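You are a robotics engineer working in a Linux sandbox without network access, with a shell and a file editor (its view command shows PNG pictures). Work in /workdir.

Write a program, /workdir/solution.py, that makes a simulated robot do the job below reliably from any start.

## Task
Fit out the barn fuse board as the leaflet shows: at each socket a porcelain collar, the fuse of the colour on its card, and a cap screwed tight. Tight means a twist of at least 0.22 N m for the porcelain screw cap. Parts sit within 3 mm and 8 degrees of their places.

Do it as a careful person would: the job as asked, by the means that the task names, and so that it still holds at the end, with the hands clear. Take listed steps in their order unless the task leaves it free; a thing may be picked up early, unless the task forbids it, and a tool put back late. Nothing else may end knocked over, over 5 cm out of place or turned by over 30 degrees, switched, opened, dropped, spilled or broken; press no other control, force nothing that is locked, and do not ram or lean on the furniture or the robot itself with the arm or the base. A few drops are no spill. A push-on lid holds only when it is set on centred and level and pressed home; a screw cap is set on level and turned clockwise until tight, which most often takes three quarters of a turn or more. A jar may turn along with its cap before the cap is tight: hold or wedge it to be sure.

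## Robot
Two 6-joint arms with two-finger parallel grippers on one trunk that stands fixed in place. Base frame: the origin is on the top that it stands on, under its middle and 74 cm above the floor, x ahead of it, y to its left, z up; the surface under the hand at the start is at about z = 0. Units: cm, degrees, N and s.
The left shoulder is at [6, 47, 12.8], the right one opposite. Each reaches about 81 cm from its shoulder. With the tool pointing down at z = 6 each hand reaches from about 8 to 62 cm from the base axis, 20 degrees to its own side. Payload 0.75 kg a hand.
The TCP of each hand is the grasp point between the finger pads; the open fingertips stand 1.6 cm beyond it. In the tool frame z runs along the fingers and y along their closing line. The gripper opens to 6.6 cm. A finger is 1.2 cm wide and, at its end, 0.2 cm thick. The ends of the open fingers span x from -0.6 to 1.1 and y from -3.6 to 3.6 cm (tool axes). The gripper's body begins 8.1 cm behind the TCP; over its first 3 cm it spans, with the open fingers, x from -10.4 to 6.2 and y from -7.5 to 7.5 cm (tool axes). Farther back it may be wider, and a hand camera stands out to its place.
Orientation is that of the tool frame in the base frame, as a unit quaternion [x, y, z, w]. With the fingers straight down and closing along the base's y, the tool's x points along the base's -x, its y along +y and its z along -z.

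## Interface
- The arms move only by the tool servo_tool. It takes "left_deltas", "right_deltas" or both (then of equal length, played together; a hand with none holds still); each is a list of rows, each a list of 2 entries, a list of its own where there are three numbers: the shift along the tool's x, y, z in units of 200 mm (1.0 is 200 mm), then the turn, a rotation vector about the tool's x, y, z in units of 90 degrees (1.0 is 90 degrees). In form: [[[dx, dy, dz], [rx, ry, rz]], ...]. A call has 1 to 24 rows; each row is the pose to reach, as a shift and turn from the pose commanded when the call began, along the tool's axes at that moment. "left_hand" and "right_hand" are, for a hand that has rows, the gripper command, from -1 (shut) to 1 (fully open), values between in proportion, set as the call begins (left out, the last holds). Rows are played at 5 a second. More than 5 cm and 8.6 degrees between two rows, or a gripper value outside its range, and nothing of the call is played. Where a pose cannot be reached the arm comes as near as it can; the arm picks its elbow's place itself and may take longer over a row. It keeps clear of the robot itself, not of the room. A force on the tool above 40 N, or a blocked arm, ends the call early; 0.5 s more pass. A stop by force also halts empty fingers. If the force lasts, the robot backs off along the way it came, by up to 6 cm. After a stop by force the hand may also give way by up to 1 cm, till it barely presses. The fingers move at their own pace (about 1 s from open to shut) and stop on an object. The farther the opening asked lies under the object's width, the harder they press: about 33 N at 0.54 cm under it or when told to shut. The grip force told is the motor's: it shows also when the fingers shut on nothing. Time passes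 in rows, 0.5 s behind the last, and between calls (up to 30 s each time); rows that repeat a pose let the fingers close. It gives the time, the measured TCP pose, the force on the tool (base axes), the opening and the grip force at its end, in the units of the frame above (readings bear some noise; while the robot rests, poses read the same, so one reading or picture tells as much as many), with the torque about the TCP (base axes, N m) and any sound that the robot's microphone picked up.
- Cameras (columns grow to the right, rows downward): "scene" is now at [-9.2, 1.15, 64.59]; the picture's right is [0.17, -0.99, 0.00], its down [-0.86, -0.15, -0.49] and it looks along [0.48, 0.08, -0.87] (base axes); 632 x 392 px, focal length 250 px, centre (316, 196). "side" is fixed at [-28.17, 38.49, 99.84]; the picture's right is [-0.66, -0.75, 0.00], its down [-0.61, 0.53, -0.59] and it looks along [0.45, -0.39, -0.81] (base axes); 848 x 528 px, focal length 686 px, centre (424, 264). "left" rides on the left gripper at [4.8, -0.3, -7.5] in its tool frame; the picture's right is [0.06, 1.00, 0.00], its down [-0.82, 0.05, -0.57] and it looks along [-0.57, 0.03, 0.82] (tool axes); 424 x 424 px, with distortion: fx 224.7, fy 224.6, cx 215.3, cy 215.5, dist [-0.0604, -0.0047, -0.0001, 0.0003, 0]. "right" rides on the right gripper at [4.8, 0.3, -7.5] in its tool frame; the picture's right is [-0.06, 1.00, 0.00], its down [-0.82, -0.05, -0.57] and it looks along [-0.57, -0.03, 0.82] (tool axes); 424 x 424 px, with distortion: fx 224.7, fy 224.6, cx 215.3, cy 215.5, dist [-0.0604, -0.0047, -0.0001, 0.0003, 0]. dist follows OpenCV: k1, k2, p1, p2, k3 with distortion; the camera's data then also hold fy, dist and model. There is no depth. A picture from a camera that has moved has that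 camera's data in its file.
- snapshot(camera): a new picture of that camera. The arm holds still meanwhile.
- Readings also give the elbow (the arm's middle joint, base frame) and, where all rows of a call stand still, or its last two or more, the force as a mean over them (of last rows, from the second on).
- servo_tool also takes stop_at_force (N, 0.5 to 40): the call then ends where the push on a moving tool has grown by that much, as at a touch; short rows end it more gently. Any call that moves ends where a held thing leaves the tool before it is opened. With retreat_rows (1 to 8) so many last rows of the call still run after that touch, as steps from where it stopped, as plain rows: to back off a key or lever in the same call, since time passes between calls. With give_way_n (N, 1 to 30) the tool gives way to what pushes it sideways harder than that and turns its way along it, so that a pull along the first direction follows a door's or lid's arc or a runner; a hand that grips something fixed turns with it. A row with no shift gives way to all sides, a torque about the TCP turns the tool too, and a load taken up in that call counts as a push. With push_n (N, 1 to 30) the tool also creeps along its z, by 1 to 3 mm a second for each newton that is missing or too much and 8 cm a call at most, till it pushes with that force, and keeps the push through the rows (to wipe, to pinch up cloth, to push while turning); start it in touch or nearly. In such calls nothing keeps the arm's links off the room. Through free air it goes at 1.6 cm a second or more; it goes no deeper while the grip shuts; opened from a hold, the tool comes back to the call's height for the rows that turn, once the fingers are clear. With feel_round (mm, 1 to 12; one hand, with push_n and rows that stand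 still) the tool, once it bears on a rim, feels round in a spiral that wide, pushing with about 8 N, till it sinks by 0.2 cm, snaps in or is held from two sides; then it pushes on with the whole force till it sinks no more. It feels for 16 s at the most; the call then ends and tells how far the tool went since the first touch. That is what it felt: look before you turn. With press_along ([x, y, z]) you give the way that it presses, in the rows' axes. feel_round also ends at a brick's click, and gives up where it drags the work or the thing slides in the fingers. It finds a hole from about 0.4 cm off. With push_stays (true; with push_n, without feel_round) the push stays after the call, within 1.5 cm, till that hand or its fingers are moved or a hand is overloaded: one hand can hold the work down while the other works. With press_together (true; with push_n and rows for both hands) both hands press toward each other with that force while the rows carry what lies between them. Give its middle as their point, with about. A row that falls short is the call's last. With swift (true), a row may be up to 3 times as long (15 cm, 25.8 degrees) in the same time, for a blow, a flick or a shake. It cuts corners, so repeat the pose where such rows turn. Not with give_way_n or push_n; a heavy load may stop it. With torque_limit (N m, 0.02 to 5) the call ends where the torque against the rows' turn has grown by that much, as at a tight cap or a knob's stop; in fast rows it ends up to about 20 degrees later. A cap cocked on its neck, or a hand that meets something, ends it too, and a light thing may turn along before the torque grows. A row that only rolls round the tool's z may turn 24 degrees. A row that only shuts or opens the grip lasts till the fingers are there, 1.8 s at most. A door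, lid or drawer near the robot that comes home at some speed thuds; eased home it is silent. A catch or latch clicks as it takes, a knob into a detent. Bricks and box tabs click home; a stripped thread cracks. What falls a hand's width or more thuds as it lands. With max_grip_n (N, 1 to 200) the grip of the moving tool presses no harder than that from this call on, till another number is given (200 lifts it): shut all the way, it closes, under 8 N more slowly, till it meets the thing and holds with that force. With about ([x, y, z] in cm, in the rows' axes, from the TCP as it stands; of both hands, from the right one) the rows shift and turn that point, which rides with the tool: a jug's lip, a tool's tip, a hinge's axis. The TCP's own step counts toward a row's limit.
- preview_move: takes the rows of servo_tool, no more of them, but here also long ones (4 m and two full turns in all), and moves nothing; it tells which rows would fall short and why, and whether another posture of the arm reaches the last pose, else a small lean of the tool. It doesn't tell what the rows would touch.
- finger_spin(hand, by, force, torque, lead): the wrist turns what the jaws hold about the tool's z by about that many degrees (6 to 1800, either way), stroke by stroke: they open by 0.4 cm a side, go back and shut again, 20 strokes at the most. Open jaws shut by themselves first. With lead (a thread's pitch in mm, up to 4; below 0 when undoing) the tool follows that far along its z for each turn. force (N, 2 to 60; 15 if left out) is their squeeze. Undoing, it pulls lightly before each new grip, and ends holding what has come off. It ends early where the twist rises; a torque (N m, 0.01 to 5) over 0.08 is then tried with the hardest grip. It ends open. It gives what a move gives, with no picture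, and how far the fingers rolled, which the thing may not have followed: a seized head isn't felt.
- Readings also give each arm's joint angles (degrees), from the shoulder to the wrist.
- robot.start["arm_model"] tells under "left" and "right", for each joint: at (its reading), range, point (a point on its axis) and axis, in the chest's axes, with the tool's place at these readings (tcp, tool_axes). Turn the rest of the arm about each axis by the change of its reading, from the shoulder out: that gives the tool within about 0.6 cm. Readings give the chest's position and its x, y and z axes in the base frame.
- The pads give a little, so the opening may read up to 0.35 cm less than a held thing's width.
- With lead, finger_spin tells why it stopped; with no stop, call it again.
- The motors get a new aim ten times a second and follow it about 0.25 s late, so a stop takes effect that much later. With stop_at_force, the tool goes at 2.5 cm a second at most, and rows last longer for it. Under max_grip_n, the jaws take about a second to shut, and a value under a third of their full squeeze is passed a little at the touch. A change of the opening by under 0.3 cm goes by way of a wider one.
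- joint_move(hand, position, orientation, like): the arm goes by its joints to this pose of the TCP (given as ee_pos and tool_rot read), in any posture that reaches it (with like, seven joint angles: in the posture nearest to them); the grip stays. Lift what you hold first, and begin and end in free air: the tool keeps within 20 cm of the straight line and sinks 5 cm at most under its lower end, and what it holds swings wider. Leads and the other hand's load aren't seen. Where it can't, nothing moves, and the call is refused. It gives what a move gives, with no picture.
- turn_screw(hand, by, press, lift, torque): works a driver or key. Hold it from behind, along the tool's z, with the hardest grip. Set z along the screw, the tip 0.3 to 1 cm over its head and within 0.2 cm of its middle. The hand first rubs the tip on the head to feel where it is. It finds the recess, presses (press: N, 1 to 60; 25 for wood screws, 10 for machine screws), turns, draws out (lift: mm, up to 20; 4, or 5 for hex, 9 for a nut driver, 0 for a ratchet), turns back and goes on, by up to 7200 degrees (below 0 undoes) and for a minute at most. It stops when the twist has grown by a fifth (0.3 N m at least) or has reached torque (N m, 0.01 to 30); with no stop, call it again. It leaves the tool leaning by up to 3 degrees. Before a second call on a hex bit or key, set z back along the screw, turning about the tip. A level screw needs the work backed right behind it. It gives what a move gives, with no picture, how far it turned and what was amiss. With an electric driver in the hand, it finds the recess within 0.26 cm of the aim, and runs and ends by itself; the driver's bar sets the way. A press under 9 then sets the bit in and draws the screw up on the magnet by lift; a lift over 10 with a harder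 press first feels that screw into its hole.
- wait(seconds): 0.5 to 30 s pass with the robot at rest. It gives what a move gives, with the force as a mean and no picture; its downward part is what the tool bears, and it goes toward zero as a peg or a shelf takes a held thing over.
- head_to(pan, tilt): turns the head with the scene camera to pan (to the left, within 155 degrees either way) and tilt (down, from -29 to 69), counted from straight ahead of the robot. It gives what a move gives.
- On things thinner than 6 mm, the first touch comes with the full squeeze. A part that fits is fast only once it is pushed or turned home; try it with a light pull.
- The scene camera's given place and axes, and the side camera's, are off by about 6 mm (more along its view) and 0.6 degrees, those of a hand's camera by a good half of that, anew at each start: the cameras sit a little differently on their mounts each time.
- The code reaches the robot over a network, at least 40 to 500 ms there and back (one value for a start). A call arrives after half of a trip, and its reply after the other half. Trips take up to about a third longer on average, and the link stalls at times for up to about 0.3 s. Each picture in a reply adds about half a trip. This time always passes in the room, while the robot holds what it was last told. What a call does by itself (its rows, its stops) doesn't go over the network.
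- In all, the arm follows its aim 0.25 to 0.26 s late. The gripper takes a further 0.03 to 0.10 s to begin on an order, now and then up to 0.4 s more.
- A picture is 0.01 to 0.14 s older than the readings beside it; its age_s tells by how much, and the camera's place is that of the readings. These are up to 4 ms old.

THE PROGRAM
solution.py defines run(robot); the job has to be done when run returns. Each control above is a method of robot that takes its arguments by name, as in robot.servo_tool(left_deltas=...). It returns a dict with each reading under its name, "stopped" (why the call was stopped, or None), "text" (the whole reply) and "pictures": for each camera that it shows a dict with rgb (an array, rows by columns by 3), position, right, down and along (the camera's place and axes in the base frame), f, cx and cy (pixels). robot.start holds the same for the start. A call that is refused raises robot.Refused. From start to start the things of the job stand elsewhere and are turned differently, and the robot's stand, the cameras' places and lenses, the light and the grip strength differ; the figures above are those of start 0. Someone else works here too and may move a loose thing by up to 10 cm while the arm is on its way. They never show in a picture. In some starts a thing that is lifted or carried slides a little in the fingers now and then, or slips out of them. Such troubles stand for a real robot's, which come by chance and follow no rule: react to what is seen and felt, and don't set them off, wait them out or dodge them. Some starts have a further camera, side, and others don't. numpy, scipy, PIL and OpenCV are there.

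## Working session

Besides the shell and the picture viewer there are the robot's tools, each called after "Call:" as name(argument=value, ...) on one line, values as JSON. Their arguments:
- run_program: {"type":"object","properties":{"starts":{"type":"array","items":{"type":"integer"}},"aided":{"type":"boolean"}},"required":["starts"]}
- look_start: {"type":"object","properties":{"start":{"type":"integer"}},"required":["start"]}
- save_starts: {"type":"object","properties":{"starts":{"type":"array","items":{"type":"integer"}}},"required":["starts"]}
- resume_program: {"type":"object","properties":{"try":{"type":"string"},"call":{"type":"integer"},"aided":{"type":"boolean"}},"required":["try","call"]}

Start 0 reads:
clock: 0.0
left_ee_pos: [29.81, 36.77, 27.04]
left_tool_rot: [0.001, 1.0, 0.003, -0.005]
left_contact_force: [-1.0, -0.6, -0.2]
left_ft_torque: [0.0, -0.02, 0.02]
left_opening: 6.59
left_grip_force: 0.0
left_joint angles: [23.3, -17.9, 0.0, 100.6, 0.0, 98.1, 23.1]
left_elbow: [2.64, 48.43, 43.37]
right_ee_pos: [39.53, -47.06, 20.34]
right_tool_rot: [-0.001, 1.0, -0.001, -0.006]
right_contact_force: [0.0, -0.7, -0.1]
right_ft_torque: [0.0, 0.01, -0.04]
right_opening: 6.61
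right_grip_force: 0.0
right_joint angles: [-0.1, -3.8, 0.0, 99.2, -0.1, 85.4, -0.2]
right_elbow: [9.73, -47.07, 43.18]
chest position: [-0.01, 0.0, 12.8]
chest axes: [[1.0, 0.0, 0.0], [0.0, 1.0, 0.0], [0.0, 0.0, 1.0]]
head pan, tilt: [9.7, 60.5]
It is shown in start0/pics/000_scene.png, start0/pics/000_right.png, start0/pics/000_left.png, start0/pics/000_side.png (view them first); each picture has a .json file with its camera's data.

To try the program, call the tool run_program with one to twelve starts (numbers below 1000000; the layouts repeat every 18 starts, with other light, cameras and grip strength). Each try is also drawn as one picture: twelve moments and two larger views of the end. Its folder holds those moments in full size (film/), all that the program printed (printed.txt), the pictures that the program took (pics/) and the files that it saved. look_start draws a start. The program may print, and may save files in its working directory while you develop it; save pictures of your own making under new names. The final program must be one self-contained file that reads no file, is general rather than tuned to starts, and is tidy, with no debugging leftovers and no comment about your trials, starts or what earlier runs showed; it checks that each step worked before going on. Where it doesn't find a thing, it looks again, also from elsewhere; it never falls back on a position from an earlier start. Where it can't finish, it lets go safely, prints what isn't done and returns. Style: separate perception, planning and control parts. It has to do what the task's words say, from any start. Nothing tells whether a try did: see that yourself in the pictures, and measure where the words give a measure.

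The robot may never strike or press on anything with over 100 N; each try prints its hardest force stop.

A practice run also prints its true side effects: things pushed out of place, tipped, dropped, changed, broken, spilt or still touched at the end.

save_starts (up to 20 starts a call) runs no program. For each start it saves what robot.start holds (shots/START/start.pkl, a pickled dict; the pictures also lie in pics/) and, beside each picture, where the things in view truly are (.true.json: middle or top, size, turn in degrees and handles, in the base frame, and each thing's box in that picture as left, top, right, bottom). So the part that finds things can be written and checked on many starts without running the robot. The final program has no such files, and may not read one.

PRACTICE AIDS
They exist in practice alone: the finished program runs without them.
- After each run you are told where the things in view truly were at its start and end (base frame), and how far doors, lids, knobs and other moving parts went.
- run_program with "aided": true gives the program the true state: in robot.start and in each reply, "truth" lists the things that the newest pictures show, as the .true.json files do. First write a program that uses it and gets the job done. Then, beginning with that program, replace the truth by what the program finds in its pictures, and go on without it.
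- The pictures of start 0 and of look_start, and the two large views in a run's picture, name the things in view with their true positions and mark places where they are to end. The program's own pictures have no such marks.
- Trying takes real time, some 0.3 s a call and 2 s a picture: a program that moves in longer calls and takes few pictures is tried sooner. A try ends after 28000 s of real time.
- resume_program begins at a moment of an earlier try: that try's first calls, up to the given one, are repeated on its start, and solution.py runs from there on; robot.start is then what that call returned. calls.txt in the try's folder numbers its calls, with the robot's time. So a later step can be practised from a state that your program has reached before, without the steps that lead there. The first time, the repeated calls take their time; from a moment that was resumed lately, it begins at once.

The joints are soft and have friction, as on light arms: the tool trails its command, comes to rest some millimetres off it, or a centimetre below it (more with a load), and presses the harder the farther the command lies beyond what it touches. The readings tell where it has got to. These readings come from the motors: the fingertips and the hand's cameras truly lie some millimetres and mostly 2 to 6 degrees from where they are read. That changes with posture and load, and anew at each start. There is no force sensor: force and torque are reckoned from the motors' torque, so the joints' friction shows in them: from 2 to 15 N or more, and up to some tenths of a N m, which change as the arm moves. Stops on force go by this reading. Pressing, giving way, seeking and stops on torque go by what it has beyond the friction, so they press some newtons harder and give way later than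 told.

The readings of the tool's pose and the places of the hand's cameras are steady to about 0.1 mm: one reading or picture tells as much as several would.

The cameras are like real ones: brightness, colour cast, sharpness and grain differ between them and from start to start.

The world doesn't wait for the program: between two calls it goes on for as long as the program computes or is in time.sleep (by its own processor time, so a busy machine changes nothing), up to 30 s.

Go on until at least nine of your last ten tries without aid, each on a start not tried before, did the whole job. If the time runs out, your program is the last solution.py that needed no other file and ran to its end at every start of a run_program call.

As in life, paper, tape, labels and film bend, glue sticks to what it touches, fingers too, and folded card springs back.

```bash
cd /workdir; ls -laR . | head -50; cat start0/pics/*.json; nproc; free -g; python3 -c "import sys,numpy,scipy,cv2,PIL;print(sys.version,numpy.__version__,scipy.__version__,cv2.__version__,PIL.__version__)"
```

```text
.:
total 16
drwxr-xr-x  4 agent agent 4096 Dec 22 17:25 .
drwxr-xr-x 22 root  root  4096 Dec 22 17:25 ..
drwxr-xr-x  2 agent agent 4096 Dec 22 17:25 pics
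drwxr-xr-x  3 agent agent 4096 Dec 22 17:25 start0

./pics:
total 8
drwxr-xr-x 2 agent agent 4096 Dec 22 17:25 .
drwxr-xr-x 4 agent agent 4096 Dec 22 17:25 ..

./start0:
total 12
drwxr-xr-x 3 agent agent 4096 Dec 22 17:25 .
drwxr-xr-x 4 agent agent 4096 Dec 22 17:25 ..
drwxr-xr-x 2 agent agent 4096 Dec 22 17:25 pics

./start0/pics:
total 1420
drwxr-xr-x 2 agent agent   4096 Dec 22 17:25 .
drwxr-xr-x 3 agent agent   4096 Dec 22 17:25 ..
-rw-r--r-- 1 agent agent    274 Jan  1  1970 000_left.json
-rw-r--r-- 1 agent agent 229563 Jan  1  1970 000_left.png
-rw-r--r-- 1 agent agent    277 Jan  1  1970 000_right.json
-rw-r--r-- 1 agent agent 189425 Jan  1  1970 000_right.png
-rw-r--r-- 1 agent agent    191 Jan  1  1970 000_scene.json
-rw-r--r-- 1 agent agent 357024 Jan  1  1970 000_scene.png
-rw-r--r-- 1 agent agent    197 Jan  1  1970 000_side.json
-rw-r--r-- 1 agent agent 640815 Jan  1  1970 000_side.png
{"position": [25.16, 36.32, 34.6], "right": [-0.0574, 0.9983, 0.0067], "down": [0.8223, 0.0435, 0.5674], "along": [0.5662, 0.0381, -0.8234], "f": 224.7, "cx": 215.3, "cy": 215.5, "fy": 224.6, "dist": [-0.0604, -0.0047, -0.0001, 0.0003, 0], "model": "radial", "age_s": 0.019}{"position": [34.95, -46.76, 27.89], "right": [0.0579, 0.9983, -0.002], "down": [0.8231, -0.0465, 0.5659], "along": [0.5648, -0.0344, -0.8245], "f": 224.7, "cx": 215.3, "cy": 215.5, "fy": 224.6, "dist": [-0.0604, -0.0047, -0.0001, 0.0003, 0], "model": "radial", "age_s": 0.024}{"position": [-9.2, 1.15, 64.59], "right": [0.1676, -0.9858, 0.0], "down": [-0.8583, -0.1459, -0.492], "along": [0.485, 0.0825, -0.8706], "f": 250.1, "cx": 316.0, "cy": 196.0, "age_s": 0.016}{"position": [-28.17, 38.49, 99.84], "right": [-0.6584, -0.7527, 0.0], "down": [-0.6068, 0.5309, -0.5916], "along": [0.4452, -0.3895, -0.8063], "f":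 685.8, "cx": 424.0, "cy": 264.0, "age_s": 0.021}2
               total        used        free      shared  buff/cache   available
Mem:               3           0           3           0           0           3
Swap:              0           0           0
3.13.15 (main, Aug  5 2026, 12:25:43) [GCC 15.3.0] 2.3.5 1.16.1 4.12.0 12.3.0
```

View /workdir/start0/pics/000_scene.png

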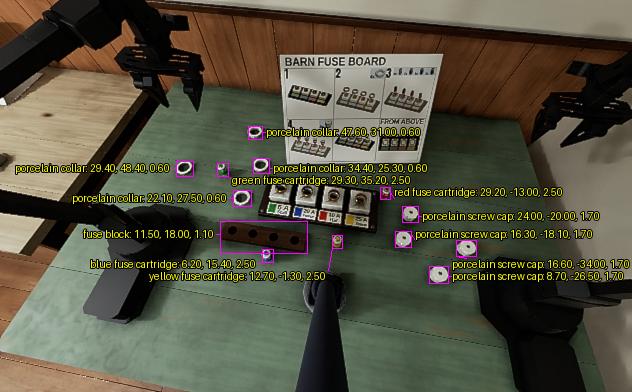

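View /workdir/start0/pics/000_side.png

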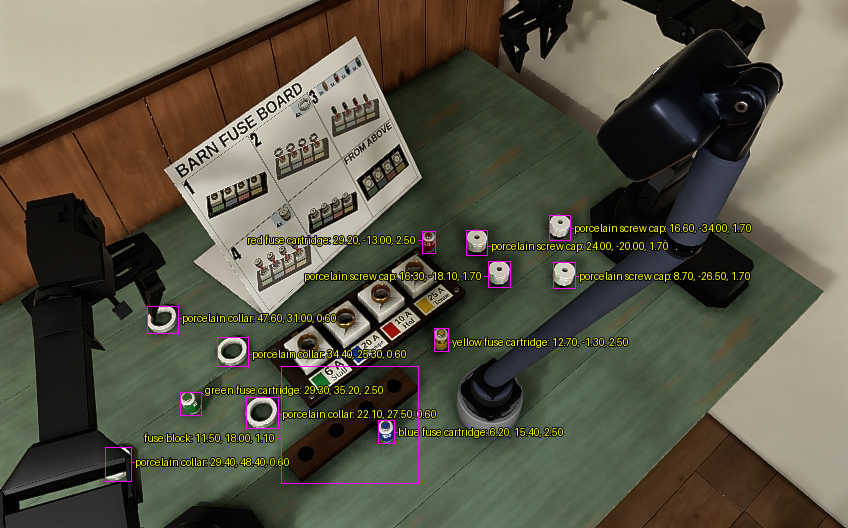

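View /workdir/start0/pics/000_left.png

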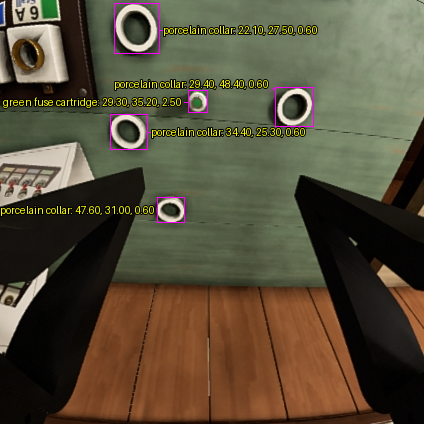

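View /workdir/start0/pics/000_right.png

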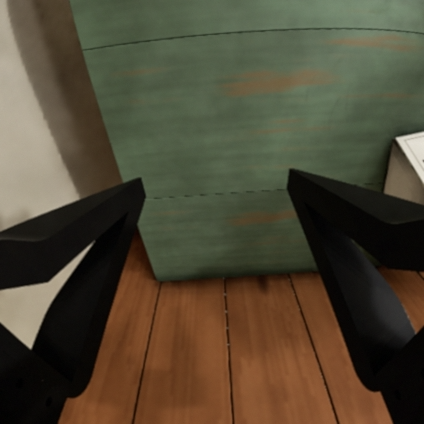

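Call:
save_starts(starts=[0,1,2,3,4,5,6,7,8,9,10,11,12,13,14,15,16,17])

```text
shots/0: start.pkl, pics/000_scene.true.json, pics/000_right.true.json, pics/000_left.true.json, pics/000_side.true.json
shots/1: start.pkl, pics/000_scene.true.json, pics/000_right.true.json, pics/000_left.true.json, pics/000_side.true.json
shots/2: start.pkl, pics/000_scene.true.json, pics/000_right.true.json, pics/000_left.true.json, pics/000_side.true.json
shots/3: start.pkl, pics/000_scene.true.json, pics/000_right.true.json, pics/000_left.true.json, pics/000_side.true.json
shots/4: start.pkl, pics/000_scene.true.json, pics/000_right.true.json, pics/000_left.true.json, pics/000_side.true.json
shots/5: start.pkl, pics/000_scene.true.json, pics/000_right.true.json, pics/000_left.true.json, pics/000_side.true.json
shots/6: start.pkl, pics/000_scene.true.json, pics/000_right.true.json, pics/000_left.true.json, pics/000_side.true.json
shots/7: start.pkl, pics/000_scene.true.json, pics/000_right.true.json, pics/000_left.true.json, pics/000_side.true.json
shots/8: start.pkl, pics/000_scene.true.json, pics/000_right.true.json, pics/000_left.true.json, pics/000_side.true.json
shots/9: start.pkl, pics/000_scene.true.json, pics/000_right.true.json, pics/000_left.true.json, pics/000_side.true.json
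shots/10: start.pkl, pics/000_scene.true.json, pics/000_right.true.json, pics/000_left.true.json, pics/000_side.true.json
shots/11: start.pkl, pics/000_scene.true.json, pics/000_right.true.json, pics/000_left.true.json, pics/000_side.true.json
shots/12: start.pkl, pics/000_scene.true.json, pics/000_right.true.json, pics/000_left.true.json, pics/000_side.true.json
shots/13: start.pkl, pics/000_scene.true.json, pics/000_right.true.json, pics/000_left.true.json, pics/000_side.true.json
shots/14: start.pkl, pics/000_scene.true.json, pics/000_right.true.json, pics/000_left.true.json, pics/000_side.true.json
shots/15: start.pkl, pics/000_scene.true.json, pics/000_right.true.json, pics/000_left.true.json, pics/000_side.true.json
shots/16: start.pkl, pics/000_scene.true.json, pics/000_right.true.json, pics/000_left.true.json, pics/000_side.true.json
shots/17: start.pkl, pics/000_scene.true.json, pics/000_right.true.json, pics/000_left.true.json, pics/000_side.true.json
```

```bash
cd /workdir; ls -R shots/0 shots/1; cat shots/0/pics/000_scene.true.json; echo; python3 -c "
import pickle
s=pickle.load(open('shots/0/start.pkl','rb'))
for k,v in s.items():
    if k=='pictures':
        for c,p in v.items(): print(c,{a:(b if a!='rgb' else b.shape) for a,b in p.items()})
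    else: print(k,repr(v))
"
```

```text
shots/0:
pics
start.pkl

shots/0/pics:
000_left.json
000_left.png
000_left.true.json
000_right.json
000_right.png
000_right.true.json
000_scene.json
000_scene.png
000_scene.true.json
000_side.json
000_side.png
000_side.true.json

shots/1:
pics
start.pkl

shots/1/pics:
000_left.json
000_left.png
000_left.true.json
000_right.json
000_right.png
000_right.true.json
000_scene.json
000_scene.png
000_scene.true.json
000_side.json
000_side.png
000_side.true.json
{"time_s": 0.0, "things": [{"name": "porcelain collar", "centre": [22.1, 27.5, 0.6], "size": [4.7, 4.7, 1.1], "yaw": 155.0, "tilt": 0, "foot_top_z": [0.0, 1.1], "box": [233, 190, 251, 206]}, {"name": "green fuse cartridge", "centre": [29.3, 35.2, 2.5], "size": [2.2, 2.2, 5.0], "yaw": -118.0, "tilt": 0, "foot_top_z": [0.0, 5.0], "box": [217, 163, 228, 176]}, {"name": "porcelain collar", "centre": [29.4, 48.4, 0.6], "size": [4.7, 4.7, 1.1], "yaw": -122.0, "tilt": 0, "foot_top_z": [0.0, 1.1], "box": [176, 161, 193, 176]}, {"name": "blue fuse cartridge", "centre": [6.2, 15.4, 2.5], "size": [2.2, 2.2, 5.0], "yaw": 2.0, "tilt": 0, "foot_top_z": [0.0, 5.0], "box": [262, 249, 273, 262]}, {"name": "porcelain collar", "centre": [34.4, 25.3, 0.6], "size": [4.7, 4.7, 1.1], "yaw": -100.0, "tilt": 0, "foot_top_z": [0.0, 1.1], "box": [253, 158, 269, 173]}, {"name": "red fuse cartridge", "centre": [29.2, -13.0, 2.5], "size": [2.2, 2.2, 5.0], "yaw": 155.0, "tilt": 0, "foot_top_z": [0.0, 5.0], "box": [380, 187, 390, 199]}, {"name": "porcelain collar", "centre": [47.6, 31.0, 0.6], "size": [4.7, 4.7, 1.1], "yaw": 138.0, "tilt": 0, "foot_top_z": [0.0, 1.1], "box": [248, 126, 262, 139]}, {"name": "yellow fuse cartridge", "centre": [12.7, -1.3, 2.5], "size": [2.2, 2.2, 5.0], "yaw": -42.0, "tilt": 0, "foot_top_z":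 [0.0, 5.0], "box": [332, 235, 342, 248]}, {"name": "porcelain screw cap", "centre": [16.3, -18.1, 1.7], "size": [3.5, 3.5, 3.5], "yaw": -143.0, "tilt": 0, "foot_top_z": [0.0, 3.5], "box": [395, 231, 411, 247]}, {"name": "porcelain screw cap", "centre": [8.7, -26.5, 1.7], "size": [3.5, 3.5, 3.5], "yaw": -92.0, "tilt": 0, "foot_top_z": [0.0, 3.5], "box": [429, 266, 448, 283]}, {"name": "porcelain screw cap", "centre": [24.0, -20.0, 1.7], "size": [3.5, 3.5, 3.5], "yaw": 73.0, "tilt": 0, "foot_top_z": [0.0, 3.5], "box": [402, 206, 418, 222]}, {"name": "porcelain screw cap", "centre": [16.6, -34.0, 1.7], "size": [3.5, 3.5, 3.5], "yaw": 83.0, "tilt": 0, "foot_top_z": [0.0, 3.5], "box": [456, 240, 476, 256]}, {"name": "fuse block", "centre": [11.5, 18.0, 1.1], "size": [22.4, 4.8, 2.2], "yaw": -90.0, "tilt": 0, "foot_top_z": [0.0, 2.2], "box": [220, 221, 307, 253]}]}
stopped None
text 'clock: 0.0\nleft_ee_pos: [29.81, 36.77, 27.04]\nleft_tool_rot: [0.001, 1.0, 0.003, -0.005]\nleft_contact_force: [-1.0, -0.6, -0.2]\nleft_ft_torque: [0.0, -0.02, 0.02]\nleft_opening: 6.59\nleft_grip_force: 0.0\nleft_joint angles: [23.3, -17.9, 0.0, 100.6, 0.0, 98.1, 23.1]\nleft_elbow: [2.64, 48.43, 43.37]\nright_ee_pos: [39.53, -47.06, 20.34]\nright_tool_rot: [-0.001, 1.0, -0.001, -0.006]\nright_contact_force: [0.0, -0.7, -0.1]\nright_ft_torque: [0.0, 0.01, -0.04]\nright_opening: 6.61\nright_grip_force: 0.0\nright_joint angles: [-0.1, -3.8, 0.0, 99.2, -0.1, 85.4, -0.2]\nright_elbow: [9.73, -47.07, 43.18]\nchest position: [-0.01, 0.0, 12.8]\nchest axes: [[1.0, 0.0, 0.0], [0.0, 1.0, 0.0], [0.0, 0.0, 1.0]]\nhead pan, tilt: [9.7, 60.5]'
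clock 0.0
left_ee_pos [29.81, 36.77, 27.04]
left_tool_rot [0.001, 1.0, 0.003, -0.005]
left_contact_force [-1.0, -0.6, -0.2]
left_ft_torque [0.0, -0.02, 0.02]
left_opening 6.59
left_grip_force 0.0
left_joint angles [23.3, -17.9, 0.0, 100.6, 0.0, 98.1, 23.1]
left_elbow [2.64, 48.43, 43.37]
right_ee_pos [39.53, -47.06, 20.34]
right_tool_rot [-0.001, 1.0, -0.001, -0.006]
right_contact_force [0.0, -0.7, -0.1]
right_ft_torque [0.0, 0.01, -0.04]
right_opening 6.61
right_grip_force 0.0
right_joint angles [-0.1, -3.8, 0.0, 99.2, -0.1, 85.4, -0.2]
right_elbow [9.73, -47.07, 43.18]
chest position [-0.01, 0.0, 12.8]
chest axes [[1.0, 0.0, 0.0], [0.0, 1.0, 0.0], [0.0, 0.0, 1.0]]
head pan, tilt [9.7, 60.5]
scene {'position': array([-9.2 ,  1.15, 64.59]), 'right': array([ 0.1676, -0.9858,  0.    ]), 'down': array([-0.8583, -0.1459, -0.492 ]), 'along': array([ 0.485 ,  0.0825, -0.8706]), 'f': 250.1, 'cx': 316.0, 'cy': 196.0, 'age_s': 0.016, 'rgb': (392, 632, 3)}
right {'position': array([ 34.95, -46.76,  27.89]), 'right': array([ 0.0579,  0.9983, -0.002 ]), 'down': array([ 0.8231, -0.0465,  0.5659]), 'along': array([ 0.5648, -0.0344, -0.8245]), 'f': 224.7, 'cx': 215.3, 'cy': 215.5, 'fy': 224.6, 'dist': array([-0.0604, -0.0047, -0.0001,  0.0003,  0.    ]), 'model': 'radial', 'age_s': 0.024, 'rgb': (424, 424, 3)}
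left {'position': array([25.16, 36.32, 34.6 ]), 'right': array([-0.0574,  0.9983,  0.0067]), 'down': array([0.8223, 0.0435, 0.5674]), 'along': array([ 0.5662,  0.0381, -0.8234]), 'f': 224.7, 'cx': 215.3, 'cy': 215.5, 'fy': 224.6, 'dist': array([-0.0604, -0.0047, -0.0001,  0.0003,  0.    ]), 'model': 'radial', 'age_s': 0.019, 'rgb': (424, 424, 3)}
side {'position': array([-28.17,  38.49,  99.84]), 'right': array([-0.6584, -0.7527,  0.    ]), 'down': array([-0.6068,  0.5309, -0.5916]), 'along': array([ 0.4452, -0.3895, -0.8063]), 'f': 685.8, 'cx': 424.0, 'cy': 264.0, 'age_s': 0.021, 'rgb': (528, 848, 3)}
arm_model {'left': {'at': [23.29, -17.95, 0.0, 100.6, -0.05, 98.12, 23.12], 'range': [[-175.0, 175.0], [-104.0, 70.0], [0.0, 0.0], [2.0, 178.0], [-175.0, 175.0], [-105.0, 126.0], [-175.0, 175.0]], 'point': [[6.0, 47.0, -4.8], [6.0, 47.0, 0.0], [6.0, 47.0, 0.0], [2.71, 48.41, 30.38], [20.93, 40.57, 32.94], [30.04, 36.65, 34.22], [29.92, 36.71, 23.74]], 'axis': [[0.0, 0.0, -1.0], [0.3954, 0.9185, 0.0], [0.0, 0.0, 0.0], [0.3954, 0.9185, 0.0], [-0.911, 0.3922, -0.1279], [0.3953, 0.9185, 0.0009], [0.0119, -0.0061, 0.9999]], 'slides': [False, False, False, False, False, False, False], 'tcp': [29.81, 36.77, 14.24], 'tool_axes': [[-0.9999, 0.0021, 0.0112], [0.0022, 1.0, 0.0061], [-0.0111, 0.0061, -0.9999]]}, 'right': {'at': [-0.08, -3.81, 0.0, 99.2, -0.09, 85.39, -0.24], 'range': [[-175.0, 175.0], [-104.0, 70.0], [0.0, 0.0], [2.0, 178.0], [-175.0, 175.0], [-105.0, 126.0], [-175.0, 175.0]], 'point': [[6.0, -47.0, -4.8], [6.0, -47.0, 0.0], [6.0, -47.0, 0.0], [9.95, -47.01, 30.33], [29.86, -47.03, 28.46], [39.81, -47.05, 27.52], [39.67, -47.06, 17.05]], 'axis': [[0.0, 0.0, 1.0], [0.0014, 1.0, 0.0], [0.0, 0.0, 0.0], [0.0014, 1.0, 0.0], [0.9956, -0.0014, -0.0938], [0.0012, 1.0, -0.0016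], [-0.0135, -0.0016, -0.9999]], 'slides': [False, False, False, False, False, False, False], 'tcp': [39.55, -47.08, 7.55], 'tool_axes': [[-0.9999, -0.0021, 0.0127], [-0.0021, 1.0, -0.0016], [-0.0127, -0.0016, -0.9999]]}}
```

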